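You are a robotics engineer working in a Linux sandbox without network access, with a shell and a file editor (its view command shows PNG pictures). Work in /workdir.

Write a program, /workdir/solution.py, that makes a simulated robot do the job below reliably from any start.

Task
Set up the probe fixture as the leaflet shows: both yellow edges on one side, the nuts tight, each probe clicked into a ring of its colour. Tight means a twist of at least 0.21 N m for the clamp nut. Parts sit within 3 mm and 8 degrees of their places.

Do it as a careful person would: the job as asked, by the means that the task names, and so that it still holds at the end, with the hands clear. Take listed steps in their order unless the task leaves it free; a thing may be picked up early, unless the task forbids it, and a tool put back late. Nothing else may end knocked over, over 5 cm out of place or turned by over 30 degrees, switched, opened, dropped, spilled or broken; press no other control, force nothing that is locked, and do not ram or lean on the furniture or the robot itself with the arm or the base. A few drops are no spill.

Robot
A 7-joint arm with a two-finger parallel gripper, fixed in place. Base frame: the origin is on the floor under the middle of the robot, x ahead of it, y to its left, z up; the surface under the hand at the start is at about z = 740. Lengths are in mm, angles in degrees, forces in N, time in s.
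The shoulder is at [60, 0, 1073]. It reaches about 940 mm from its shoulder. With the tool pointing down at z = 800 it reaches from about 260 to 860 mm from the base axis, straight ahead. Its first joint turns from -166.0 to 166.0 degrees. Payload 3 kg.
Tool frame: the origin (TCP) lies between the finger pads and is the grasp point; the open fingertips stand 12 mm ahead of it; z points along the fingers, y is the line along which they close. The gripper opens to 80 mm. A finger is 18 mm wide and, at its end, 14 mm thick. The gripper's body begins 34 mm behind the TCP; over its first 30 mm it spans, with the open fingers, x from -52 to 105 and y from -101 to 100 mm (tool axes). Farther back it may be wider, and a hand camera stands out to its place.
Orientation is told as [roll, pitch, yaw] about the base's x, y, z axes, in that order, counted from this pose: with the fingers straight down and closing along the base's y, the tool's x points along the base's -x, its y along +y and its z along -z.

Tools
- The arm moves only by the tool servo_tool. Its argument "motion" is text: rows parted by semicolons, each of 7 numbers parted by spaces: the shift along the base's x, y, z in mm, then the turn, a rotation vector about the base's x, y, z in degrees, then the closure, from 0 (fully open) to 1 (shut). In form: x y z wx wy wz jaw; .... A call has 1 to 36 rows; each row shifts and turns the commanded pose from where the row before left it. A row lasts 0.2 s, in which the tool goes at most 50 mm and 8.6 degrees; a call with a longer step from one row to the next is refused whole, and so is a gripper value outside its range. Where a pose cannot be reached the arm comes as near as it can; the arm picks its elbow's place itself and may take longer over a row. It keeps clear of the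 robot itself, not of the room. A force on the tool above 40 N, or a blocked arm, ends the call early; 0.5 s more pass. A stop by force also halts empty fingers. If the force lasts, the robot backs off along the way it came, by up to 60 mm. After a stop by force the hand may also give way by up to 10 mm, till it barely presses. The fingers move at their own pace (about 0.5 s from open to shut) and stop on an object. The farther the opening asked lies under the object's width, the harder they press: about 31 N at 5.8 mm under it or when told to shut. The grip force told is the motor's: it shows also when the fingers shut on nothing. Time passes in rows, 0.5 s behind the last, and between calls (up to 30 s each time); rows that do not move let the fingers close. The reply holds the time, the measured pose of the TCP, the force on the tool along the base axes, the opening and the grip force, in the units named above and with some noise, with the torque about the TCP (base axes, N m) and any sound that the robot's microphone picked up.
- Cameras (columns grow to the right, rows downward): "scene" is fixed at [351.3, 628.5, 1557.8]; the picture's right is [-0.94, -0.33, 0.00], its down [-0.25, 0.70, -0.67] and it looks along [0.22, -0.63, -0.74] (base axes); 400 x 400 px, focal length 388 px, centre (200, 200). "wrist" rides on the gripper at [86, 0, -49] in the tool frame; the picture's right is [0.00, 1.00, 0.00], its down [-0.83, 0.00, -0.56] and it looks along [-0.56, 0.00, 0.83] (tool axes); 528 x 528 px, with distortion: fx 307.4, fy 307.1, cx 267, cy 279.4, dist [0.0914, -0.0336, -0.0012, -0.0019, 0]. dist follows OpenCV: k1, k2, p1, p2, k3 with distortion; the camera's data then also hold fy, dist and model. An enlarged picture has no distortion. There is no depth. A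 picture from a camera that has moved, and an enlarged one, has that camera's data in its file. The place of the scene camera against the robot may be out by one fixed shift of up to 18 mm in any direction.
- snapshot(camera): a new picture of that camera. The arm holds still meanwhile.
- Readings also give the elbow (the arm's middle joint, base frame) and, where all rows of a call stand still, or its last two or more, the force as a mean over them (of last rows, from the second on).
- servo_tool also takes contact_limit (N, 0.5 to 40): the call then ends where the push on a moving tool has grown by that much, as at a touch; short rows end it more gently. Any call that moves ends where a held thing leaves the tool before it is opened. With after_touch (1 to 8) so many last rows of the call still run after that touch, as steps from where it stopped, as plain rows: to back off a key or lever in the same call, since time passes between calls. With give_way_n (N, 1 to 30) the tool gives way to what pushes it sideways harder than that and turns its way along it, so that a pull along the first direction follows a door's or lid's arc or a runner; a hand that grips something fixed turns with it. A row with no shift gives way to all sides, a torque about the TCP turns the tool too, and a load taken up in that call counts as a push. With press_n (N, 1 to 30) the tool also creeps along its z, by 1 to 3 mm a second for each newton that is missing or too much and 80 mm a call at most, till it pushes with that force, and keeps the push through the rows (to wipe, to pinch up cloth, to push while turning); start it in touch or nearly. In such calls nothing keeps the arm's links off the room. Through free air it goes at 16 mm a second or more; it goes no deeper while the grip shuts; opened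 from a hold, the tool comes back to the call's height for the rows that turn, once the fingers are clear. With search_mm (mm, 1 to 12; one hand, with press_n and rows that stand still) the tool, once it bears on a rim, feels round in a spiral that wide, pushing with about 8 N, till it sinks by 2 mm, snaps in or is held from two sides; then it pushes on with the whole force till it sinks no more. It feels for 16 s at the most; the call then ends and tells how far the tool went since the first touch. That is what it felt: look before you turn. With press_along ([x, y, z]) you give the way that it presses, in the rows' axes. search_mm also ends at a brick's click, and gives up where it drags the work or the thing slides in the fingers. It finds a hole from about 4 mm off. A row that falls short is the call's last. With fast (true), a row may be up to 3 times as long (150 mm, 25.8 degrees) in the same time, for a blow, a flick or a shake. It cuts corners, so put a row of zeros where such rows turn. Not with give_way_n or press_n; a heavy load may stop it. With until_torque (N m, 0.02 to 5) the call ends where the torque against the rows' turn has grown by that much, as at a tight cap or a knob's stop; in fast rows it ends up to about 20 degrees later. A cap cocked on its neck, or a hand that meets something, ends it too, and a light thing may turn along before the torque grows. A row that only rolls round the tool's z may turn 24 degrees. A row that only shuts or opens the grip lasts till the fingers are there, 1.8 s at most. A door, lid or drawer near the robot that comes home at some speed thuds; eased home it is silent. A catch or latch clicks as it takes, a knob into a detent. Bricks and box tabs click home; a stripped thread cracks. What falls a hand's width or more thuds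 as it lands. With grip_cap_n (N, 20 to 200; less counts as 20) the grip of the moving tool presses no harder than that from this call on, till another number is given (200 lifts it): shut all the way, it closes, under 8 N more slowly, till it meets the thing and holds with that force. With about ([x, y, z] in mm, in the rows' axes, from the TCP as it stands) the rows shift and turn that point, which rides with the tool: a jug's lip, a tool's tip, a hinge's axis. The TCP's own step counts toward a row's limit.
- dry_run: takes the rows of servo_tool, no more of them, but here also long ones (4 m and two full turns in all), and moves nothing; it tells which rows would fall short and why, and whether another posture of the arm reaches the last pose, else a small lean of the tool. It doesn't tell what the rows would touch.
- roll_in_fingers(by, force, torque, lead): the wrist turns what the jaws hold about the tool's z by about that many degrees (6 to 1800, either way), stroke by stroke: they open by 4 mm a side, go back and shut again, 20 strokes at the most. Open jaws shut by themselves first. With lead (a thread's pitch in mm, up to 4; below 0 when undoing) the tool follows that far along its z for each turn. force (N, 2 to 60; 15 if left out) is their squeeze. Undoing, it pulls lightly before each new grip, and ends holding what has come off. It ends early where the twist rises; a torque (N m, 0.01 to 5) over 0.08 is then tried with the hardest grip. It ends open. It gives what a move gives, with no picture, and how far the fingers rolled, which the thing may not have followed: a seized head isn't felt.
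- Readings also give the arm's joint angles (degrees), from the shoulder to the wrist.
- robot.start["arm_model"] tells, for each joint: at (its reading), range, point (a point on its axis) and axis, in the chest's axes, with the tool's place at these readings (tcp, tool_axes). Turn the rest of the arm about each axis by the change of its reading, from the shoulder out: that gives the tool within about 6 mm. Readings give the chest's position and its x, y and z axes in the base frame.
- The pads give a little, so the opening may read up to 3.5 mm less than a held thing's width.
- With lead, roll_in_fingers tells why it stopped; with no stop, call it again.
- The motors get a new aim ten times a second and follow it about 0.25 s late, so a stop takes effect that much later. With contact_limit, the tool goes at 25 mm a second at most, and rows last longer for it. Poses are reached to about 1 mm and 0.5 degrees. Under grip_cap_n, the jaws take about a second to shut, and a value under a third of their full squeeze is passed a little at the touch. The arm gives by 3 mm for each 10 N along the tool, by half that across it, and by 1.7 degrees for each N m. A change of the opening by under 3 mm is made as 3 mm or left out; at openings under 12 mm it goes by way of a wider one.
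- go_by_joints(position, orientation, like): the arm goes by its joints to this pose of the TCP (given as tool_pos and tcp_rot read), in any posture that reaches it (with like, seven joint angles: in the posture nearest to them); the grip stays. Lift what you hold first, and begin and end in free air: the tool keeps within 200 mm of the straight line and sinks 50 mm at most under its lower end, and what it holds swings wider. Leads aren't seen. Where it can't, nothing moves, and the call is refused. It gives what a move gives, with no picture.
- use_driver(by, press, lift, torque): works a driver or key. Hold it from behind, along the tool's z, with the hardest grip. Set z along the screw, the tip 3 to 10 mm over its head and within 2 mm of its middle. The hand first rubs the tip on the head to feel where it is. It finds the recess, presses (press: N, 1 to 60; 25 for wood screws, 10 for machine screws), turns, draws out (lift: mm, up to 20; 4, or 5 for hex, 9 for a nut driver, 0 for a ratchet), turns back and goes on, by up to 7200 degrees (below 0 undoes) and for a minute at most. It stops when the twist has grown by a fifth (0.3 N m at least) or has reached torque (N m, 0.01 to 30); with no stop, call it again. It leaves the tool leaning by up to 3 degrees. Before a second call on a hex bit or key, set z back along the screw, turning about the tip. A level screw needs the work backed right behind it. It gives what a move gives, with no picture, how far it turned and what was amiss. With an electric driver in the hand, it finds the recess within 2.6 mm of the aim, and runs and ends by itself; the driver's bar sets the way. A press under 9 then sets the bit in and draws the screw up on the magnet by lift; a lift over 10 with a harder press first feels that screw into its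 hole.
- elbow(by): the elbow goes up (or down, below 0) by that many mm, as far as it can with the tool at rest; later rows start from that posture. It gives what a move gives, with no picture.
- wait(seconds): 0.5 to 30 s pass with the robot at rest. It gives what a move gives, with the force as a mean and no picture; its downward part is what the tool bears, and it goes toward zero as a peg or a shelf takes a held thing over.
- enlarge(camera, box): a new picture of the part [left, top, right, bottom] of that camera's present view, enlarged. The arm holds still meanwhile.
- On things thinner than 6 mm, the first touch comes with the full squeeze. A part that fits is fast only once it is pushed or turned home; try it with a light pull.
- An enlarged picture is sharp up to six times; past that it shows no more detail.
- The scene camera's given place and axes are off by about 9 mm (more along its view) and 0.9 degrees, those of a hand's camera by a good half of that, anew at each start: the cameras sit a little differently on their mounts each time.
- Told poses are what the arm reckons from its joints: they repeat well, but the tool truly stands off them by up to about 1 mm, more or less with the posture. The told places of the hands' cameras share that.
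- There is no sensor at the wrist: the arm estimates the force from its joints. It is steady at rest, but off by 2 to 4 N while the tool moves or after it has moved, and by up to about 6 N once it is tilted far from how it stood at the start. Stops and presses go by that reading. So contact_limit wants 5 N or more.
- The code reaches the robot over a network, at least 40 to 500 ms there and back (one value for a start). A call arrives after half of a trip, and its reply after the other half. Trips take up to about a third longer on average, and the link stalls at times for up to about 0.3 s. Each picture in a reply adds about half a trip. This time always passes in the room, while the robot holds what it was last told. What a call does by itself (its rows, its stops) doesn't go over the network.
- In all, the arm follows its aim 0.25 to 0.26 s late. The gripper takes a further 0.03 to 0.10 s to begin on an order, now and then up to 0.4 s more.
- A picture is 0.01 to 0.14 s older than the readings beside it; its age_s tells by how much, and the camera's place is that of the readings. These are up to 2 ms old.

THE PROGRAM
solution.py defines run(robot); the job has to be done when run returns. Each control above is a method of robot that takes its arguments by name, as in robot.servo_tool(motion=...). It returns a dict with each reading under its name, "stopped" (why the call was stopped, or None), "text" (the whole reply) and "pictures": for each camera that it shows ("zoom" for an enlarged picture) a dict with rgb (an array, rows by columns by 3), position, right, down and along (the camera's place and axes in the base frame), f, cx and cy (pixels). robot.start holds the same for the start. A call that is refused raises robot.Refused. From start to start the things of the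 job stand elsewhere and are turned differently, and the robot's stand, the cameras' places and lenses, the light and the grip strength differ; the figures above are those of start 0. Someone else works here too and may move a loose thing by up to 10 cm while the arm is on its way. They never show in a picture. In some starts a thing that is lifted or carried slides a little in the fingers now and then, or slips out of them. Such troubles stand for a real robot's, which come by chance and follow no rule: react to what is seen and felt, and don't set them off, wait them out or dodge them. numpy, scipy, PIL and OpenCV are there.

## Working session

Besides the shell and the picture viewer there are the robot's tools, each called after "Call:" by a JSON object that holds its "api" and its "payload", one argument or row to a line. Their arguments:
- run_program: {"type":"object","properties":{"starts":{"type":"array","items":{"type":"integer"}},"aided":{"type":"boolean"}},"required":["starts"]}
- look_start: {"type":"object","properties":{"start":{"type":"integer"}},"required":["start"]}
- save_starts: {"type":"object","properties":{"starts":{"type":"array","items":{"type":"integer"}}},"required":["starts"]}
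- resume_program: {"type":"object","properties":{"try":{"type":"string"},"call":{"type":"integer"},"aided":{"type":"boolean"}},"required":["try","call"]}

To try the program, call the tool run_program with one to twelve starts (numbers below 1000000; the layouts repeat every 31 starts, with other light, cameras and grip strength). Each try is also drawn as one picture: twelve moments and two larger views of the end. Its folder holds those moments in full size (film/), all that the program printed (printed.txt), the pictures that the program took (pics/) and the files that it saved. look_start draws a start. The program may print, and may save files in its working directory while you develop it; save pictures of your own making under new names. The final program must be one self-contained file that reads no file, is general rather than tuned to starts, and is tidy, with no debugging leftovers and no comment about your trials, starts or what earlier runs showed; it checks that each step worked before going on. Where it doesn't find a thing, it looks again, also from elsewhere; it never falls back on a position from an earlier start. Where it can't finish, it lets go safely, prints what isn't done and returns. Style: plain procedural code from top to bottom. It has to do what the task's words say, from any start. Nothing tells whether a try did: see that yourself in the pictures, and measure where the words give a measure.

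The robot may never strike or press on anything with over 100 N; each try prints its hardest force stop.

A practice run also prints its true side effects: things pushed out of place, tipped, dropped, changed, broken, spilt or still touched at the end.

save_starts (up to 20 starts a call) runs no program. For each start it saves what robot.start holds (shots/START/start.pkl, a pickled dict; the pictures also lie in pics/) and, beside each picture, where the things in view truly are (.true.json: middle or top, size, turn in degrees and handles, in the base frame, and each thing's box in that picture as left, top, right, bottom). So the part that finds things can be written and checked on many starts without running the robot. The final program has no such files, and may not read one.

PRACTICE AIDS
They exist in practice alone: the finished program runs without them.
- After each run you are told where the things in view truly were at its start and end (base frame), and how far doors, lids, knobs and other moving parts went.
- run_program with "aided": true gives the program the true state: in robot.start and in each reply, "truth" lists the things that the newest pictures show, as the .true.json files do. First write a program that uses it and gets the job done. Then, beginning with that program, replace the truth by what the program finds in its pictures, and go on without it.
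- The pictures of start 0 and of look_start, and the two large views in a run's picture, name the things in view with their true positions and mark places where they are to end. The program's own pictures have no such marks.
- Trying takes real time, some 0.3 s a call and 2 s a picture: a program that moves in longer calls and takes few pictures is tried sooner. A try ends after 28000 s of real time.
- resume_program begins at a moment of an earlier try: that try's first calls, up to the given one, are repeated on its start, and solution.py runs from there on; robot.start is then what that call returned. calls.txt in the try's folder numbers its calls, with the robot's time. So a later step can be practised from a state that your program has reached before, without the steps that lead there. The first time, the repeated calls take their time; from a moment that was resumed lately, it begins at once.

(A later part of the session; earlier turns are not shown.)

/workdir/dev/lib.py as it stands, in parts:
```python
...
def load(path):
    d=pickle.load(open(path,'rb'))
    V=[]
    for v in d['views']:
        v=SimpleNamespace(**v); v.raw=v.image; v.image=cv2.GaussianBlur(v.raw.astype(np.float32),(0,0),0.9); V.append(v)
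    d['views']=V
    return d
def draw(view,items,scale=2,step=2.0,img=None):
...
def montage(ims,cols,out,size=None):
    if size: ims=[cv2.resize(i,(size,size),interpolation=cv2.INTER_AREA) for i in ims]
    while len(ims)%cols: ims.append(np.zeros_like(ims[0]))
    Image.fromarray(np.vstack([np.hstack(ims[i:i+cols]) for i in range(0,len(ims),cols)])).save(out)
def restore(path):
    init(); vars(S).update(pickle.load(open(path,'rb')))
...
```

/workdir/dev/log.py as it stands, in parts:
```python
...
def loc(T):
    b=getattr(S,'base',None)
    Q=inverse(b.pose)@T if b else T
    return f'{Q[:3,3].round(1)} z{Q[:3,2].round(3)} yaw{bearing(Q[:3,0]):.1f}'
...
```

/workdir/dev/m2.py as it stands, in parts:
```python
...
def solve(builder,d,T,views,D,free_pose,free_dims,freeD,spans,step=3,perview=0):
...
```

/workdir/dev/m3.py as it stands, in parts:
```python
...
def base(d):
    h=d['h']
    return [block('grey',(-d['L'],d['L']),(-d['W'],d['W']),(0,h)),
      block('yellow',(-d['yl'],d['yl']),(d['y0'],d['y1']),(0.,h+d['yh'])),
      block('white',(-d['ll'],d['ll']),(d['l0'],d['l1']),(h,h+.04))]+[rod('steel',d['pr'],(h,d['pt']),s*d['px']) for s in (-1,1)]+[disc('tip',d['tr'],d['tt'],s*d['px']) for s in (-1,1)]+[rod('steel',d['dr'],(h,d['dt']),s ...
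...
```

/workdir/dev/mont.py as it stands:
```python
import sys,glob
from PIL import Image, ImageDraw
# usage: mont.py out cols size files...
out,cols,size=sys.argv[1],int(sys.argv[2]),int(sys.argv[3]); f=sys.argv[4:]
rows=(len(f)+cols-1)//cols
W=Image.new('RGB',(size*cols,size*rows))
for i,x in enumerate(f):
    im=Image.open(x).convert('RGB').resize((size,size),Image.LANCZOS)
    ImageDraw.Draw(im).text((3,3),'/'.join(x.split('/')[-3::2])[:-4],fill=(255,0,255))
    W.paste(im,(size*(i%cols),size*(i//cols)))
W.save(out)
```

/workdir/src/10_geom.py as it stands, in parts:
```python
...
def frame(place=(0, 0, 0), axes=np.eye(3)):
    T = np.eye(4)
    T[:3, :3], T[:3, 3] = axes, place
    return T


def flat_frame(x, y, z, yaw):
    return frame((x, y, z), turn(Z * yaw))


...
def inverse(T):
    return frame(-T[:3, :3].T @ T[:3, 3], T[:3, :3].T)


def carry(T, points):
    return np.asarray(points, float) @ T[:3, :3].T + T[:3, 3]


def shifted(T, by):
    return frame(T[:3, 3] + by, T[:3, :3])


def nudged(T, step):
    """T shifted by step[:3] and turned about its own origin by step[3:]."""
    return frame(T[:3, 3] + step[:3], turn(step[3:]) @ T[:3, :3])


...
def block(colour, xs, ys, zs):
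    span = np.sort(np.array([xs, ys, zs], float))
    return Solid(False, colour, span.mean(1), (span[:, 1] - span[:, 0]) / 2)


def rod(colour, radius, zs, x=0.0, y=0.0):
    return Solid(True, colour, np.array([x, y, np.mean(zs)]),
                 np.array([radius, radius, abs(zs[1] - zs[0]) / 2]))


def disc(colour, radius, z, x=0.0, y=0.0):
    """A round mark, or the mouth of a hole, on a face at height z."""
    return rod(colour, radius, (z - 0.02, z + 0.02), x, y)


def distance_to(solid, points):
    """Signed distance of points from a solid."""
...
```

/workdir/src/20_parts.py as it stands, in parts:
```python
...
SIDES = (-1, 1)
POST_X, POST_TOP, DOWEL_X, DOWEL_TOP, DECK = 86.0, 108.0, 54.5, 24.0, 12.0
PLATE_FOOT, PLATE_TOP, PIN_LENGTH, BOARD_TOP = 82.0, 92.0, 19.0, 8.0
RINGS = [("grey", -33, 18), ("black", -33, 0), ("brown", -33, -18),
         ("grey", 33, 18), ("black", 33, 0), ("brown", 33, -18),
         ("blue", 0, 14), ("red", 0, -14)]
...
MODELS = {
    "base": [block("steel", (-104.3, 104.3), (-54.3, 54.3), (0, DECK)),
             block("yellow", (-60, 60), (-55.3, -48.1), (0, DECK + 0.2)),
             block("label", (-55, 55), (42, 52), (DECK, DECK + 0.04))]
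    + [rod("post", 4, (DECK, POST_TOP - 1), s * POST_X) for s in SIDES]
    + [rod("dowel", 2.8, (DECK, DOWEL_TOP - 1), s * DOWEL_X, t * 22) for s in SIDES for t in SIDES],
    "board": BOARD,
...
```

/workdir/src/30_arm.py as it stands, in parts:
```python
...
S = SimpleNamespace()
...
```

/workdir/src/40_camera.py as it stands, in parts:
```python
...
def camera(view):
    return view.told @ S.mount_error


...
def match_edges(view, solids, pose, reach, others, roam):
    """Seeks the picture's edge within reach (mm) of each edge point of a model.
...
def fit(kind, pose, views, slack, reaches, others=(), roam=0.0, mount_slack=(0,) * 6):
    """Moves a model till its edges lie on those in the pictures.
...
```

```bash
cd /workdir && cut -c1-200 runs/012_start6/log.txt | sed -n 1,90p; python dev/mont.py m.png 2 700 runs/012_start6/o113_insert.jpg runs/012_start6/o124_seated.jpg runs/012_start6/o095_seated.jpg runs/012_start6/o101_examine.jpg; cat start0/pics/000_wrist.json | head -50; ls shots | head -40
```

```text
[15] calibrate True [622.  -75.  742.2] -89.95 [ 1.7 -3.8  0.5]
[18] survey [315.  40.   0.] base:1.00 leaflet:1.00 probe board:1.00 nut:0.81 red:0.78 blue:0.74 brown:0.74 black:0.72 grey:0.71 grey:0.68 brown:0.64 black:0.62 tube:0.45
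[21] survey [-315.   40.    0.] base:1.00 leaflet:1.00 probe board:1.00 nut:0.81 red:0.78 blue:0.74 brown:0.74 black:0.72 grey:0.71 grey:0.68 brown:0.64 black:0.62 tube:0.45 nest board:1.00 jaw:0.83 u
[24] survey [ 120. -130.    0.] base:1.00 leaflet:1.00 probe board:1.00 nut:0.81 red:0.78 blue:0.74 brown:0.74 black:0.72 grey:0.71 grey:0.68 tube:0.45 nest board:1.00 jaw:0.83 unit:0.73 tube:0.69 tub
[27] survey [-120. -130.    0.] base:1.00 leaflet:1.00 probe board:1.00 nut:0.81 red:0.78 blue:0.74 brown:0.74 black:0.72 grey:0.71 grey:0.68 tube:0.45 nest board:1.00 jaw:0.83 tube:0.69 tube:0.64 pla
[30] survey [ 430. -140.    0.] base:1.00 leaflet:1.00 probe board:1.00 nut:0.81 brown:0.74 nest board:1.00 jaw:0.83 tube:0.69 tube:0.64 plate:0.64 black:0.67 unit:0.73 jaw:0.52 tube:0.51 red:0.78 bro
[33] survey [-430. -140.    0.] base:1.00 leaflet:1.00 probe board:1.00 nut:0.81 brown:0.74 nest board:1.00 tube:0.69 plate:0.64 black:0.67 unit:0.73 tube:0.51 red:0.78 brown:0.77 blue:0.74 black:0.72
[36] survey [ 0. 90.  0.] base:1.00 leaflet:1.00 probe board:1.00 nut:0.81 brown:0.74 nest board:1.00 tube:0.69 plate:0.64 black:0.67 unit:0.73 red:0.78 brown:0.77 blue:0.74 black:0.72 grey:0.71 grey:
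[42] examine jaw None True 0.85 [-359.2  -48.4    5.4] z[-0.01 -0.01  1.  ] yaw-150.4
[42] pick jaw cost 3.07 w 20 spare 5.2 hand [-351.3  -62.7   23.8] z[-0.18  0.34 -0.92] yaw119.8 ->  [-54.5  16.2  30.4] z[-0.   -0.38 -0.92] yaw-90.0
[45]  fit pick jaw 0.79 d [-0.13  0.04  0.04] w [-0.   0.   0.1]
[48]  settle [0.23 0.05 0.09] [-0.21 -0.14  0.09]
[49]    servo_tool {'contact_limit': 8} z 765.0 F [0.4, -1.0, 0.7] w 27.9 joints allow a turn about the tool's z of: [360.0, -100.0]
[51]  picked w 19.7 F [-0.7, -1.3, -0.6] 26.1
[55]  fit check_grip jaw 0.87 d [ 0.04 -0.    0.21] w [-0.  -0.3  0.1]
[55]  guide base [-0.67  0.18 -0.07] 0.82
[59]  settle [ 0.39  0.12 -0.04] [-0.05  0.05  0.21]
[60]    servo_tool {'contact_limit': 8} z 778.0 F [-0.1, 0.3, -0.2] w 19.7 joints allow a turn about the tool's z of: [150.0, -240.0]
[61]    servo_tool {'contact_limit': 12} z 770.9 F [0.3, 0.2, 2.5] w 19.7 joints allow a turn about the tool's z of: [150.0, -240.0]
[61]  inserted, left -0.84
[66]  fit seated jaw 0.84 d [-0.25  0.48 -1.59] w [ 0.5 -0.5  0.1]
[66]  seated True [-55.1  -0.2  10.4] z[ 0.01 -0.01  1.  ] yaw0.1 cpu 33 real 100
[72] examine jaw None True 0.8 [-275.8 -112.     1.9] z[-0.03 -0.4   0.92] yaw85.6
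[72] pick jaw cost 1.56 w 73.6 spare 2.2 hand [-276.  -115.3   20.1] z[ 0.    0.02 -1.  ] yaw-94.3 ->  [50.3  0.  30. ] z[ 0.38 -0.   -0.92] yaw-0.0
[75]  fit pick jaw 0.8 d [-0.59 -0.41 -0.13] w [ 0.  -0.1  0. ]
[78]  settle [0.47 0.39 0.69] [-0.11  0.26 -0.13]
[79]    servo_tool {'contact_limit': 8} z 762.1 F [-0.1, -0.4, 1.7] w 78.9 joints allow a turn about the tool's z of: [140.0, -280.0]
[81]  picked w 73.8 F [-0.6, -1.0, -1.6] 26.0
[84]  fit check_grip jaw 0.66 d [-0.45 -0.01  0.63] w [ 0.  -0.5  0. ]
[84]  guide base [-0.51  0.36 -0.03] 0.8
[88]  settle [ 0.14 -0.45  0.54] [-0.12  0.03  0.1 ]
[89]    servo_tool {'contact_limit': 8} z 778.7 F [-0.2, -2.2, 1.0] w 73.8 joints allow a turn about the tool's z of: [250.0, -150.0]
[90]    servo_tool {'contact_limit': 12} z 772.5 F [0.9, -1.4, 1.1] w 73.8 joints allow a turn about the tool's z of: [250.0, -150.0]
[90]  inserted, left -0.66
[95]  fit seated jaw 0.81 d [-0.1  -0.19 -1.01] w [-0.2 -0.  -0.6]
[95]  seated True [54.7 -0.1 11. ] z[-0. -0.  1.] yaw179.4 cpu 36 real 139
[101] examine unit None True 0.64 [-205.6   49.9    7.5] z[ 0. -0.  1.] yaw-14.0
[101] pick unit cost 1.74 w 54 spare 9 hand [-206.    49.8   54.8] z[ 0.12 -0.03 -0.99] yaw-14.0 ->  [-0.4  0.  59.2] z[ 0.13 -0.   -0.99] yaw0.0
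[104]  fit pick unit 0.54 d [-0.6  -0.32  0.01] w [-0.4  0.2 -0.3]
[107]  settle [0.12 0.39 0.31] [-0.13 -0.21  0.09]
[108]    servo_tool {'contact_limit': 8} z 796.3 F [0.0, 0.0, 0.5] w 66.0 joints allow a turn about the tool's z of: [210.0, -180.0]
[110]  picked w 55.1 F [-0.5, -1.5, -3.3] 26.2
[113]  fit check_grip unit 0.48 d [-0.32 -0.02 -0.87] w [ 0.  -1.2 -0.1]
[113]  fit check_grip unit 0.48 d [-0.29 -0.02 -0.85] w [ 0.1 -1.1 -0.1]
[113]  guide base [-0.24 -0.03 -0.04] 0.98
[117]  settle [ 0.3  -0.82 -1.04] [0.19 0.27 0.1 ]
[118]    servo_tool {'contact_limit': 8} z 813.8 F [-1.1, -0.8, -2.2] w 55.1 joints allow a turn about the tool's z of: [250.0, -150.0]
[119]    servo_tool {'contact_limit': 12} z 802.4 F [-1.9, -2.6, 3.9] w 55.1 joints allow a turn about the tool's z of: [250.0, -150.0]
[119]  inserted, left 2.66
[124]  fit seated unit 0.58 d [-0.27 -0.35  2.69] w [1.9 0.6 0.7]
[124]  seated False [-0.6 -0.5 14.7] z[0.03 0.01 1.  ] yaw0.7 cpu 38 real 169
[124] TROUBLE in mount the unit does not sit in its place hand [ 28.5  -3.7 197.9] z[-0.13  0.02 -0.99] yaw-7.7 [-3.4, 13.4, -8.9, 121.7, 13.3, 46.5, -103.6]
[131] examine unit None True 0.69 [ 0.6  0.6 13.3] z[0. 0. 1.] yaw0.2
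[131] pick unit cost 1.72 w 54 spare 9 hand [ 0.2  0.7 60.5] z[ 0.13 -0.   -0.99] yaw0.2 ->  [-0.4 -0.  59.2] z[ 0.13 -0.   -0.99] yaw-0.0
[134]  fit pick unit 0.72 d [-0.19 -0.54  0.07] w [-0.1 -0.   0.1]
[137]  settle [0.02 0.09 0.63] [-0.12  0.32  0.24]
[138]    servo_tool {'contact_limit': 8} z 802.8 F [0.7, -1.3, 2.5] w 64.9 joints allow a turn about the tool's z of: [250.0, -150.0]
[140]  picked w 54.7 F [-0.9, -1.2, -2.6] 25.9
[143]  fit check_grip unit 0.44 d [-0.36  0.03 -0.48] w [ 0.  -0.3  0.1]
[143]  fit check_grip unit 0.45 d [-1.18  0.01 -0.84] w [ 0.  -1.1  0. ]
[143]  guide base [-0.35 -0.03 -0.02] 0.96
[147]  settle [-0.08  0.06 -0.06] [ 0.06 -0.19 -0.22]
[148]    servo_tool {'contact_limit': 8} z 815.0 F [0.6, 1.6, -1.6] w 54.7 joints allow a turn about the tool's z of: [250.0, -150.0]
[149]    servo_tool {'contact_limit': 12} z 803.2 F [-0.8, 1.2, 4.6] w 54.7 joints allow a turn about the tool's z of: [250.0, -150.0]
[149]  inserted, left 2.54
[154]  fit seated unit 0.57 d [-0.24 -0.24  2.49] w [1.8 0.3 0.3]
[154]  seated False [-0.6 -0.4 14.5] z[0.03 0.01 1.  ] yaw0.3 cpu 41 real 202
[154] TROUBLE in mount the unit does not sit in its place hand [ 28.9  -3.6 197.8] z[-0.14  0.02 -0.99] yaw-7.4 [-3.3, 13.4, -9.1, 121.8, 13.7, 46.3, -104.3]
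[161] examine unit None True 0.66 [ 0.1  1.1 13.3] z[ 0.01 -0.01  1.  ] yaw-0.1
[161] pick unit cost 1.72 w 54 spare 9 hand [ 0.3  0.5 60.5] z[ 0.12  0.01 -0.99] yaw-0.2 ->  [-0.4 -0.  59.2] z[ 0.13 -0.   -0.99] yaw0.0
[164]  fit pick unit 0.68 d [-0.42 -0.56  0.02] w [-0.3  0.  -0. ]
[167]  settle [-0.54 -0.18  0.18] [0.06 0.01 0.01]
[168]    servo_tool {'contact_limit': 8} z 802.8 F [-0.6, -1.3, 1.9] w 64.9 joints allow a turn about the tool's z of: [250.0, -150.0]
[170]  picked w 55.1 F [-1.0, -0.4, -4.4] 25.4
[173]  fit check_grip unit 0.61 d [ 0.26 -0.01 -0.56] w [ 0.  -0.4 -0. ]
[173]  guide base [-0.1   0.03  0.01] 1.0
[177]  settle [ 0.47 -0.11  0.77] [ 0.37 -0.06  0.12]
[178]    servo_tool {'contact_limit': 8} z 814.2 F [0.2, -1.0, -2.2] w 55.1 joints allow a turn about the tool's z of: [250.0, -150.0]
[179]    servo_tool {'contact_limit': 12} z 802.8 F [0.4, -1.2, 3.0] w 55.1 joints allow a turn about the tool's z of: [250.0, -150.0]
[179]  inserted, left 2.07
[184]  fit seated unit 0.69 d [-0.64 -0.67  2.63] w [ 0.6 -0.6 -0.1]
[184]  seated False [ 0.4 -0.4 14.6] z[ 0.01 -0.01  1.  ] yaw-0.1 cpu 43 real 238
[184] TROUBLE in mount the unit does not sit in its place hand [ 29.6  -4.1 198. ] z[-0.14  0.02 -0.99] yaw-7.8 [-2.2, 13.5, -10.3, 121.7, 14.4, 46.8, -104.6]
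[191] examine unit None True 0.7 [-0.6 -0.4 13.2] z[ 0.01 -0.    1.  ] yaw-0.0
[191] pick unit cost 1.72 w 54 spare 9 hand [-0.7 -0.5 60.4] z[ 0.12  0.   -0.99] yaw-0.1 ->  [-0.4 -0.  59.2] z[ 0.13  0.   -0.99] yaw-0.0
[194]  fit pick unit 0.66 d [-0.41 -0.37  0.04] w [-0.1 -0.   0.2]
[197]  settle [ 0.72 -0.11 -0.12] [0.14 0.07 0.44]
[198]    servo_tool {'contact_limit': 8} z 802.4 F [-1.2, -0.9, 1.3] w 64.9 joints allow a turn about the tool's z of: [250.0, -150.0]
[200]  picked w 55.1 F [0.4, -1.0, -4.4] 26.0
[203]  fit check_grip unit 0.59 d [ 0.03 -0.02 -0.61] w [ 0.  -0.8 -0.1]
{"position": [257.3, -343.3, 1040.1], "right": [0.0001, 1.0, -0.0003], "down": [0.8261, 0.0001, 0.5636], "along": [0.5636, -0.0004, -0.8261], "f": 307.4, "cx": 267.0, "cy": 279.4, "fy": 307.1, "dist": [0.0914, -0.0336, -0.0012, -0.0019, 0], "model": "radial", "age_s": 0.041}0
1
10
11
12
13
14
15
16
17
18
19
2
20
21
22
23
24
25
26
27
28
29
3
30
4
5
6
7
8
9
```

View /workdir/m.png

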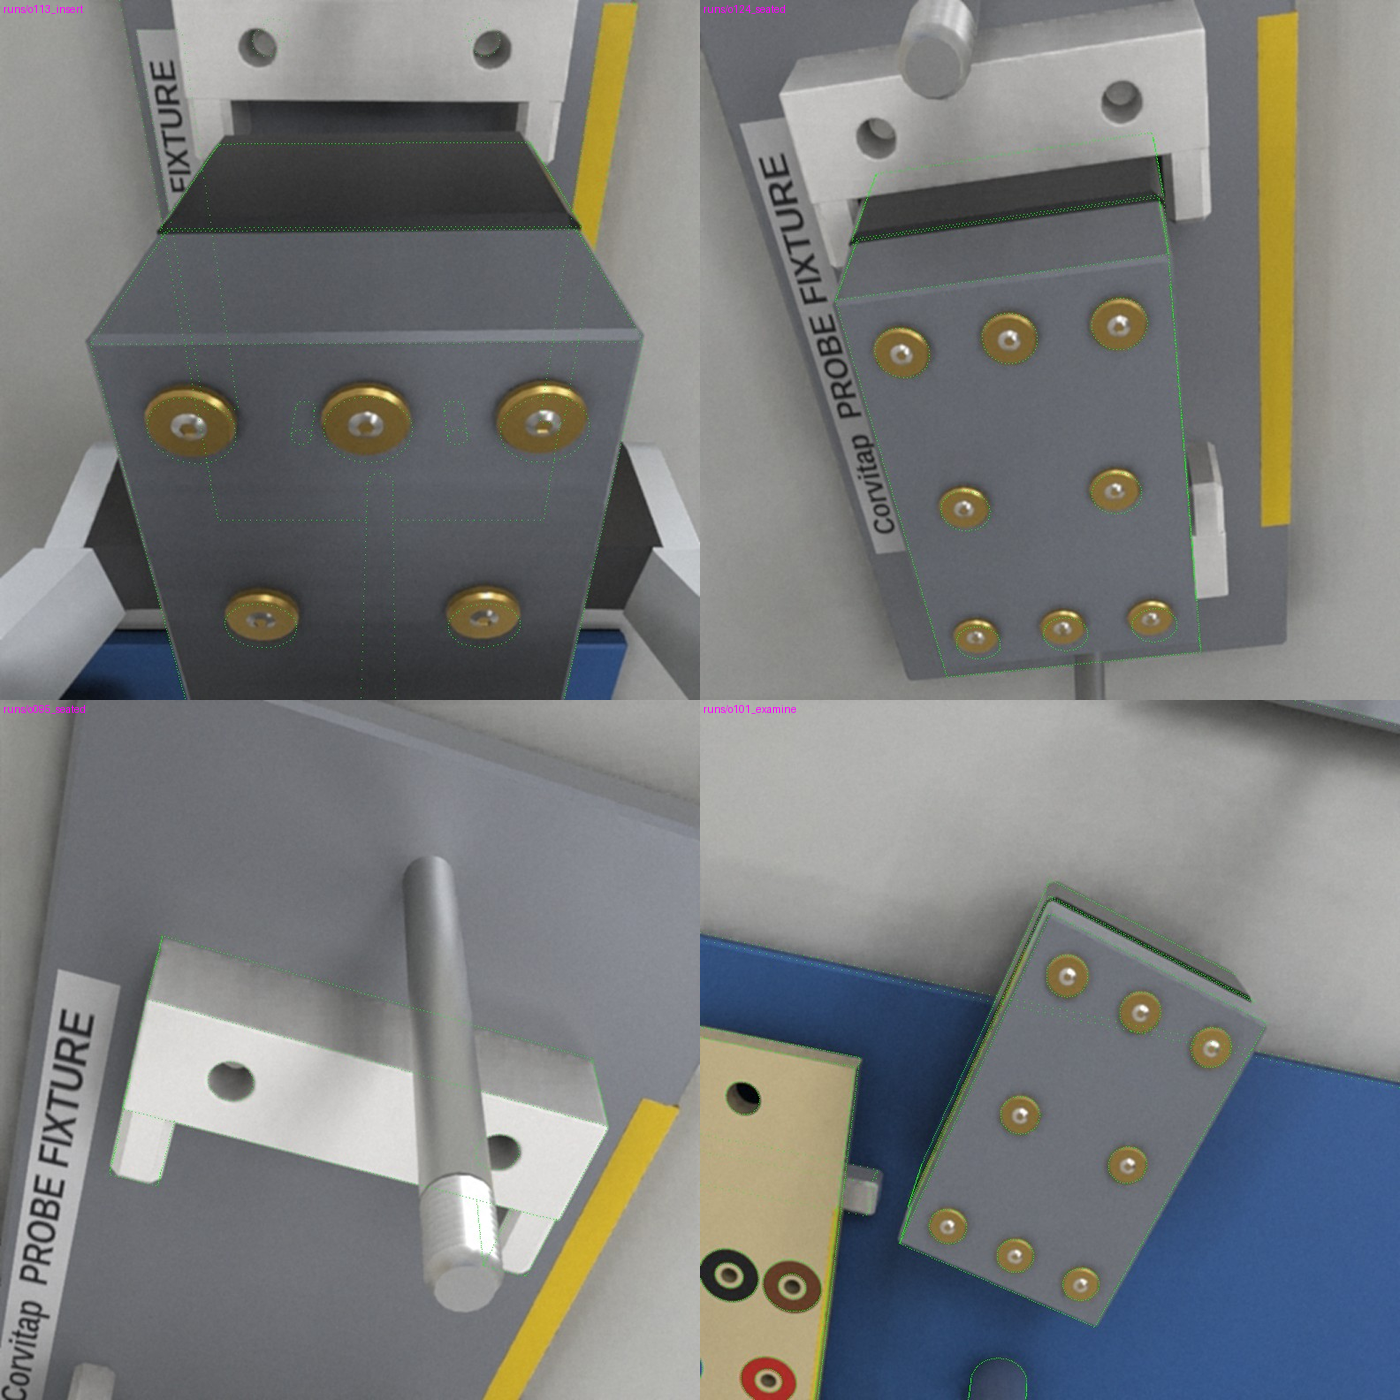

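```bash
cd /workdir && ls shots/6 shots/6/pics; python -c "
import json
for f in ['shots/6/pics/000_scene.true.json']:
    d=json.load(open(f))
    for t in (d if isinstance(d,list) else d.get('things',d)): print(t)
"; cat runs/012_start6/printed.txt | head -30; ls start0 start0/pics
```

```text
shots/6:
pics
start.pkl

shots/6/pics:
000_scene.json
000_scene.png
000_scene.true.json
000_wrist.json
000_wrist.png
000_wrist.true.json
{'name': 'nest jaw', 'centre': [568.0, 290.0, 758.0], 'size': [34.0, 74.0, 20.0], 'yaw': -60.0, 'tilt': 0, 'foot_top_z': [748.0, 768.0], 'box': [129, 121, 154, 140]}
{'name': 'spacer tube', 'centre': [665.0, 320.0, 783.0], 'size': [18.0, 18.0, 70.0], 'yaw': 90.0, 'tilt': 0, 'foot_top_z': [748.0, 818.0], 'box': [164, 101, 171, 124]}
{'name': 'nest jaw', 'centre': [511.0, 200.0, 756.0], 'size': [34.0, 74.0, 20.0], 'yaw': 176.0, 'tilt': 24, 'foot_top_z': [740.0, 772.0], 'box': [122, 139, 139, 163]}
{'name': 'spacer tube', 'centre': [672.0, 234.0, 783.0], 'size': [18.0, 18.0, 70.0], 'yaw': 126.0, 'tilt': 0, 'foot_top_z': [748.0, 818.0], 'box': [176, 114, 182, 137]}
{'name': 'master unit', 'centre': [670.0, 130.0, 777.0], 'size': [88.0, 56.0, 58.0], 'yaw': -104.0, 'tilt': 0, 'foot_top_z': [748.0, 806.0], 'box': [179, 128, 203, 163]}
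{'name': 'probe plate', 'centre': [755.0, 235.0, 765.0], 'size': [200.0, 56.0, 10.0], 'yaw': -90.0, 'tilt': 0, 'foot_top_z': [760.0, 770.0], 'box': [185, 107, 226, 145]}
{'name': 'clamp nut', 'centre': [800.0, -243.0, 748.0], 'size': [28.0, 28.0, 17.0], 'yaw': 92.0, 'tilt': 0, 'foot_top_z': [740.0, 757.0], 'box': [294, 220, 308, 232]}
{'name': 'clamp nut', 'centre': [689.0, -325.0, 756.0], 'size': [28.0, 28.0, 17.0], 'yaw': 64.0, 'tilt': 0, 'foot_top_z': [748.0, 765.0], 'box': [270, 256, 284, 270]}
{'name': 'brown probe', 'centre': [565.0, -406.0, 754.0], 'size': [12.0, 12.0, 45.0], 'yaw': 102.0, 'tilt': 90, 'foot_top_z': [746.0, 761.0], 'box': [231, 308, 251, 322]}
{'name': 'black probe', 'centre': [621.0, -316.0, 754.0], 'size': [12.0, 12.0, 45.0], 'yaw': 17.0, 'tilt': 90, 'foot_top_z': [746.0, 761.0], 'box': [238, 265, 255, 281]}
{'name': 'grey probe', 'centre': [602.0, -425.0, 754.0], 'size': [12.0, 12.0, 45.0], 'yaw': 127.0, 'tilt': 90, 'foot_top_z': [746.0, 761.0], 'box': [255, 308, 268, 329]}
{'name': 'brown probe', 'centre': [617.0, -353.0, 754.0], 'size': [12.0, 12.0, 45.0], 'yaw': 119.0, 'tilt': 90, 'foot_top_z': [746.0, 761.0], 'box': [246, 277, 261, 293]}
{'name': 'black probe', 'centre': [695.0, -461.0, 754.0], 'size': [12.0, 12.0, 45.0], 'yaw': 48.0, 'tilt': 90, 'foot_top_z': [746.0, 761.0], 'box': [304, 313, 329, 323]}
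{'name': 'grey probe', 'centre': [676.0, -419.0, 754.0], 'size': [12.0, 12.0, 45.0], 'yaw': 5.0, 'tilt': 90, 'foot_top_z': [746.0, 761.0], 'box': [286, 292, 303, 312]}
{'name': 'red probe', 'centre': [609.0, -475.0, 754.0], 'size': [12.0, 12.0, 45.0], 'yaw': 55.0, 'tilt': 90, 'foot_top_z': [746.0, 761.0], 'box': [272, 335, 293, 345]}
{'name': 'blue probe', 'centre': [555.0, -477.0, 754.0], 'size': [12.0, 12.0, 45.0], 'yaw': 78.0, 'tilt': 90, 'foot_top_z': [747.0, 761.0], 'box': [240, 345, 266, 354]}
start0:
pics

start0/pics:
000_scene.json
000_scene.png
000_wrist.json
000_wrist.png
```

View /workdir/runs/012_start6/film.png

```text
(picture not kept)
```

```bash
cd /workdir && cat > dev/refine.py <<'EOF'
# refine model dimensions: build(params)->solids ; instances=[(views,pose,slack6,others,D)]
exec(open('/workdir/dev/lib.py').read())
def owner(solids,points):
    # index of the solid on whose edge each point lies
    best=np.full(len(points),1e9); idx=np.zeros(len(points),int)
    for i,s in enumerate(solids):
        d=np.abs(distance_to(s,points))
        q=points-s.middle
        if s.round: e=np.abs(np.hypot(q[:,0],q[:,1])-s.half[0])
        else: e=np.sort(np.abs(np.abs(q)-s.half),1)[:,1]
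        d=d+e
        idx[d<best-1e-6]=i; best=np.minimum(best,d)
    return idx
def refine(kind,build,p0,instances,reaches=(1.5,1.2,1,0.8,0.7,0.7),pslack=1.5,verbose=True):
    names=list(p0); p=np.array([p0[k] for k in names],float); P0=p.copy()
    mk=lambda p: build(SimpleNamespace(**dict(zip(names,p))))
    poses=[i[1].copy() for i in instances]; moved=np.zeros((len(instances),6))
    n=len(p); m=len(instances)
    for reach in reaches:
        solids=mk(p); MODELS[kind]=solids
        mid=np.array([s.middle for s in solids]); half=np.array([s.half for s in solids])
        dm=[];dh=[]
        for k in range(n):
            s2=mk(p+1e-3*np.eye(n)[k]); dm.append((np.array([s.middle for s in s2])-mid)/1e-3); dh.append((np.array([s.half for s in s2])-half)/1e-3)
        dm=np.array(dm);dh=np.array(dh)
        R=[];J=[];W=[]
        for j,(views,_,slack,others,D) in enumerate(instances):
            S.mount_error=D; pose=poses[j]
            for v in views:
                pts,nor,clear=match_edges(v,solids,pose,reach,others,0)
                if not len(pts): continue
                lens=camera(v); nor=nor@lens[:3,:3].T; world=carry(pose,pts)
                R.append(np.sum((world-lens[:3,3])*nor,1)); W.append(clear)
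                o=owner(solids,pts); u=(pts-mid[o])/np.maximum(half[o],1e-6)
                dp=dm[:,o]+dh[:,o]*u   # n x N x 3
                Jp=np.einsum('knj,nj->nk',dp,nor@pose[:3,:3])
                Ji=np.zeros((len(pts),6*m)); c=carry(pose,solids[0].middle)
                Ji[:,6*j:6*j+6]=np.hstack([nor,np.radians(np.cross(world-c,nor))])*slack
                J.append(np.hstack([Jp*pslack,Ji]))
        r=np.concatenate(R);J=np.vstack(J);c=np.concatenate(W)
        x=np.zeros(J.shape[1]); prior=np.concatenate([(p-P0)/pslack,moved.ravel()])
        for it in range(4):
            w=c/(1+((r+J@x)/(0.15+reach/4))**2)
            H=J.T@(J*w[:,None])+np.eye(len(x)); x=-np.linalg.solve(H,J.T@(r*w)+prior)
        p+=x[:n]*pslack
        for j,inst in enumerate(instances):
            st=x[n+6*j:n+6*j+6]; moved[j]+=st
            M=frame(solids[0].middle); poses[j]=nudged(poses[j]@M,st*inst[2])@inverse(M)
        res=r+J@x
        if verbose: print('met',np.mean(np.minimum(2*c,1)*np.exp(-(res/0.65)**4)).round(3),' '.join(f'{k}={v:.2f}' for k,v in zip(names,p)))
    MODELS[kind]=mk(p)
    print('sd',' '.join(f'{k}={v:.2f}' for k,v in zip(names,0.4*pslack*np.sqrt(np.diag(np.linalg.inv(H))[:n]))))
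    return dict(zip(names,p)),poses
EOF
cat > dev/r1.py <<'EOF'
exec(open('/workdir/dev/refine.py').read())
inst=[]
for s in (1,4,6,9,11,12,13,20,25,26,28):
    d=load(f'/workdir/runs/009_start{s}/data.pkl')
    if s==1: print(d.keys(),len(d['views']))
    inst.append((d['views'][:5],d['B'],np.array([2,2,2,0.1,0.1,1]),[],d['D']))
    print(s,d['B'][:3,3])
def build(p):
    return ([block("steel", (-p.L, p.L), (-p.W, p.W), (p.z0, 12)),
             block("yellow", (-p.yl, p.yl), (-p.y0, -p.y1), (p.yz0, p.yz1)),
             block("label", (-p.ll, p.ll), (p.l0, p.l1), (12, 12 + 0.04))]
    + [rod("post", p.pr, (12, p.pt), s * p.px) for s in SIDES]
    + [rod("dowel", p.dr, (12, p.dt), s * p.dx, t * p.dy) for s in SIDES for t in SIDES])
p,poses=refine('base',build,dict(L=104.3,W=54.3,z0=-1,yl=60,y0=55.3,y1=48.1,yz0=0,yz1=12.2,ll=55,l0=42,l1=52,pr=4,pt=107,px=86,dr=2.8,dt=23,dx=54.5,dy=22),inst,reaches=(2.5,2,1.5,1.2,1,1))
print(np.array([q[:3,3]-i[1][:3,3] for q,i in zip(poses,inst)]))
ims=[]
for j in (0,2):
    S.mount_error=inst[j][4]
    for v in inst[j][0][3:5]: ims.append(draw(v,[('base',poses[j],(0,255,0))],scale=1.5))
montage(ims,2,'/workdir/m.png')
EOF
python dev/r1.py
```

```text
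dict_keys(['views', 'truth', 'B', 'D']) 13
1 [618.22 -75.34 740.72]
4 [420.3  525.18 741.35]
6 [621.92 -75.05 742.33]
9 [ 457.36 -418.94  741.48]
11 [621.    26.61 742.  ]
12 [419.38 526.66 742.4 ]
13 [618.4  125.51 741.37]
20 [619.28  24.59 741.88]
25 [620.01  26.34 741.84]
26 [526.73 421.72 740.77]
28 [620.22 -75.71 741.75]
met 0.629 L=104.40 W=53.83 z0=-2.50 yl=59.97 y0=55.28 y1=47.85 yz0=0.69 yz1=12.48 ll=55.18 l0=42.14 l1=52.48 pr=3.69 pt=106.04 px=86.06 dr=2.13 dt=23.76 dx=54.61 dy=22.09
met 0.647 L=104.45 W=53.70 z0=-2.21 yl=59.97 y0=55.24 y1=47.82 yz0=0.69 yz1=12.54 ll=55.19 l0=42.21 l1=52.55 pr=3.71 pt=105.78 px=86.06 dr=1.97 dt=24.04 dx=54.58 dy=22.09
met 0.656 L=104.45 W=53.65 z0=-2.27 yl=59.97 y0=55.24 y1=47.83 yz0=0.62 yz1=12.54 ll=55.19 l0=42.20 l1=52.54 pr=3.77 pt=105.63 px=86.04 dr=1.93 dt=24.08 dx=54.57 dy=22.08
met 0.661 L=104.44 W=53.62 z0=-2.33 yl=59.98 y0=55.25 y1=47.84 yz0=0.56 yz1=12.53 ll=55.19 l0=42.19 l1=52.52 pr=3.81 pt=105.53 px=86.02 dr=1.91 dt=24.07 dx=54.57 dy=22.07
met 0.662 L=104.42 W=53.63 z0=-2.35 yl=59.98 y0=55.26 y1=47.86 yz0=0.51 yz1=12.50 ll=55.18 l0=42.16 l1=52.50 pr=3.83 pt=105.45 px=86.02 dr=1.90 dt=24.04 dx=54.57 dy=22.06
met 0.662 L=104.41 W=53.65 z0=-2.36 yl=59.98 y0=55.27 y1=47.87 yz0=0.48 yz1=12.48 ll=55.18 l0=42.14 l1=52.48 pr=3.84 pt=105.40 px=86.02 dr=1.89 dt=24.02 dx=54.58 dy=22.06
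sd L=0.01 W=0.01 z0=0.04 yl=0.03 y0=0.01 y1=0.01 yz0=0.05 yz1=0.03 ll=0.03 l0=0.02 l1=0.02 pr=0.01 pt=0.03 px=0.01 dr=0.01 dt=0.03 dx=0.01 dy=0.01
[[-0.11 -0.3  -0.31]
 [-0.17 -0.06 -0.15]
 [-0.06 -0.05 -0.33]
 [-0.13  0.16 -0.22]
 [-0.12 -0.01 -0.2 ]
 [-0.09 -0.1  -0.14]
 [-0.18  0.02 -0.14]
 [-0.17 -0.13 -0.31]
 [-0.24 -0.   -0.21]
 [-0.13 -0.14 -0.13]
 [-0.16 -0.06 -0.29]]
```

View /workdir/m.png

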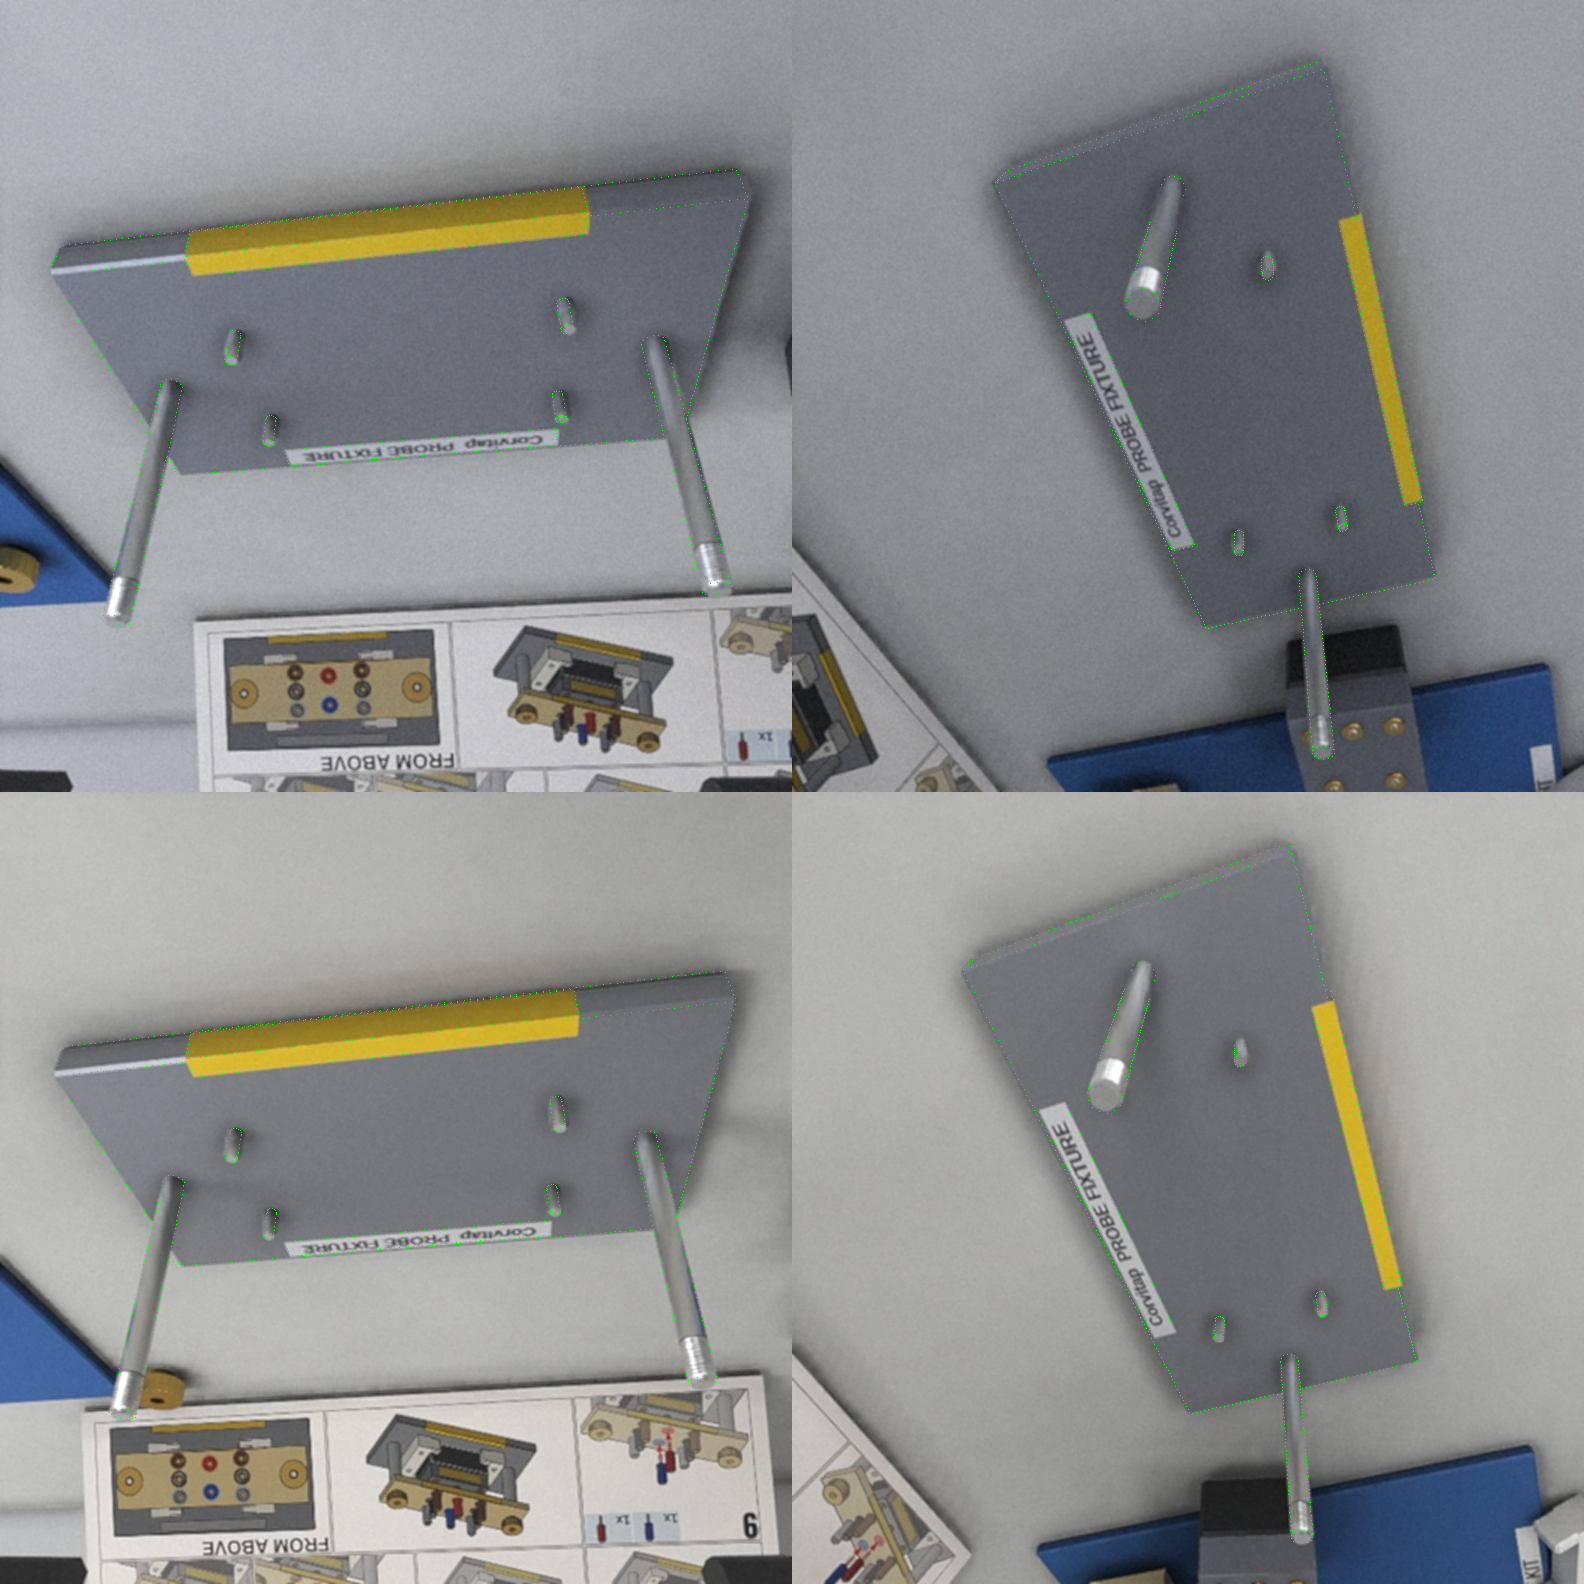

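```bash
cd /workdir && python - <<'EOF'
import re
s=open('src/20_parts.py').read()
s=s.replace("86.0, 108.0, 54.5, 24.0, 12.0","86.0, 110.0, 54.5, 26.0, 14.0").replace("82.0, 92.0, 19.0, 8.0","84.0, 94.0, 19.0, 8.0")
s=s.replace('''block("steel", (-104.3, 104.3), (-54.3, 54.3), (0, DECK)),
             block("yellow", (-60, 60), (-55.3, -48.1), (0, DECK + 0.2)),
             block("label", (-55, 55), (42, 52), (DECK, DECK + 0.04))]''','''block("steel", (-104.4, 104.4), (-54, 54), (0, DECK)),
             block("yellow", (-60, 60), (-55.25, -47.9), (2.4, DECK + 0.5)),
             block("label", (-55.1, 55.1), (42.1, 52.4), (DECK + 0.1, DECK + 0.14))]''')
s=s.replace('rod("post", 4, (DECK, POST_TOP - 1), s * POST_X)','rod("post", 3.9, (DECK, POST_TOP - 2), s * POST_X)').replace('rod("dowel", 2.8, (DECK, DOWEL_TOP - 1)','rod("dowel", 2.4, (DECK, DOWEL_TOP - 0.5)')
open('src/20_parts.py','w').write(s)
EOF
cat > dev/r2.py <<'EOF'
exec(open('/workdir/dev/refine.py').read())
restore('/workdir/runs/012_start6/s0.pkl')
d=load('/workdir/runs/012_start6/views.pkl'); V={v.n:v for v in d['views']}; D=d['D']; print(list(V))
B=shifted(S.base.pose,-2*Z)
B,sc=fit('base',B,[V[k] for k in list(V)[1:5]],[2,2,2,0,0,1],[2,1.2,1]); print(B[:3,3],sc); S.base.pose=B
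jaws=[B@flat_frame(s*DOWEL_X,0,DECK,90+90*s) for s in SIDES]
oth=[(MODELS['base'],B)]+[(MODELS['jaw'],j) for j in jaws]
inst=[([V[k] for k in ks],B@frame(Z*DECK),np.array([1,1,0.05,0.05,0.05,1]),oth,D) for ks in ((124,128,131,134),(154,158,161,164),(184,188,191,194))]
inst.append(([V[k] for k in (98,101,104)],B@flat_frame(-205.6,49.9,8,-14),np.array([2,2,1,0.05,0.05,1]),[],D))
def build(p):
    return ([block("black", (-p.L, p.L), (-p.W, p.W), (0, p.h)),
             block("grey", (-p.l, p.l), (-p.w, p.w), (p.h, p.H)),
             block("yellow", (-p.yl, p.yl), (-p.w-0.2, -p.w-0.1), (p.y0, p.y1))]
    + [disc("brass", p.r, p.dz, x, y) for _, x, y in RINGS])
p,poses=refine('unit',build,dict(L=43.6,W=27.6,h=34,l=43,w=27,H=57.5,yl=34,y0=39.5,y1=52,r=4.5,dz=58.8),inst,reaches=(2,1.5,1.2,1,0.8,0.7))
for q in poses: print(loc(q))
ims=[]
for j,k in ((0,0),(0,1),(0,3),(3,0)):
    ims.append(draw(inst[j][0][k],[('unit',poses[j],(0,255,0))],scale=1.5,step=1))
montage(ims,2,'/workdir/m.png')
EOF
python dev/r2.py
```

```text
[3, 6, 9, 12, 15, 18, 21, 24, 27, 30, 33, 36, 39, 42, 45, 55, 66, 69, 72, 75, 84, 95, 98, 101, 104, 113, 124, 128, 131, 134, 143, 154, 158, 161, 164, 173, 184, 188, 191, 194, 203, 214]
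[621.87 -75.03 739.92] 0.7908733889895515
met 0.779 L=43.14 W=27.53 h=35.52 l=42.90 w=27.50 H=57.47 yl=32.08 y0=39.82 y1=54.65 r=4.55 dz=58.86
met 0.838 L=43.08 W=27.36 h=36.22 l=42.99 w=27.58 H=57.32 yl=32.05 y0=39.81 y1=55.04 r=4.60 dz=58.90
met 0.864 L=43.16 W=27.10 h=36.60 l=43.03 w=27.57 H=57.33 yl=32.07 y0=39.83 y1=55.06 r=4.60 dz=58.95
met 0.881 L=43.19 W=26.89 h=36.76 l=43.05 w=27.55 H=57.38 yl=32.07 y0=39.86 y1=55.06 r=4.60 dz=58.98
met 0.887 L=43.21 W=26.77 h=36.84 l=43.05 w=27.54 H=57.40 yl=32.08 y0=39.86 y1=55.07 r=4.60 dz=59.01
met 0.885 L=43.20 W=26.74 h=36.83 l=43.07 w=27.54 H=57.39 yl=32.08 y0=39.85 y1=55.07 r=4.60 dz=59.01
sd L=0.03 W=0.03 h=0.07 l=0.02 w=0.01 H=0.04 yl=0.07 y0=0.10 y1=0.09 r=0.01 dz=0.03
[ 0.7  0.7 14. ] z[ 0. -0.  1.] yaw0
[ 0.9  0.6 14. ] z[ 0. -0.  1.] yaw-0
[-0.1 -0.4 14. ] z[ 0. -0.  1.] yaw0
[-205.5   49.8    8.2] z[-0.  0.  1.] yaw-14
```

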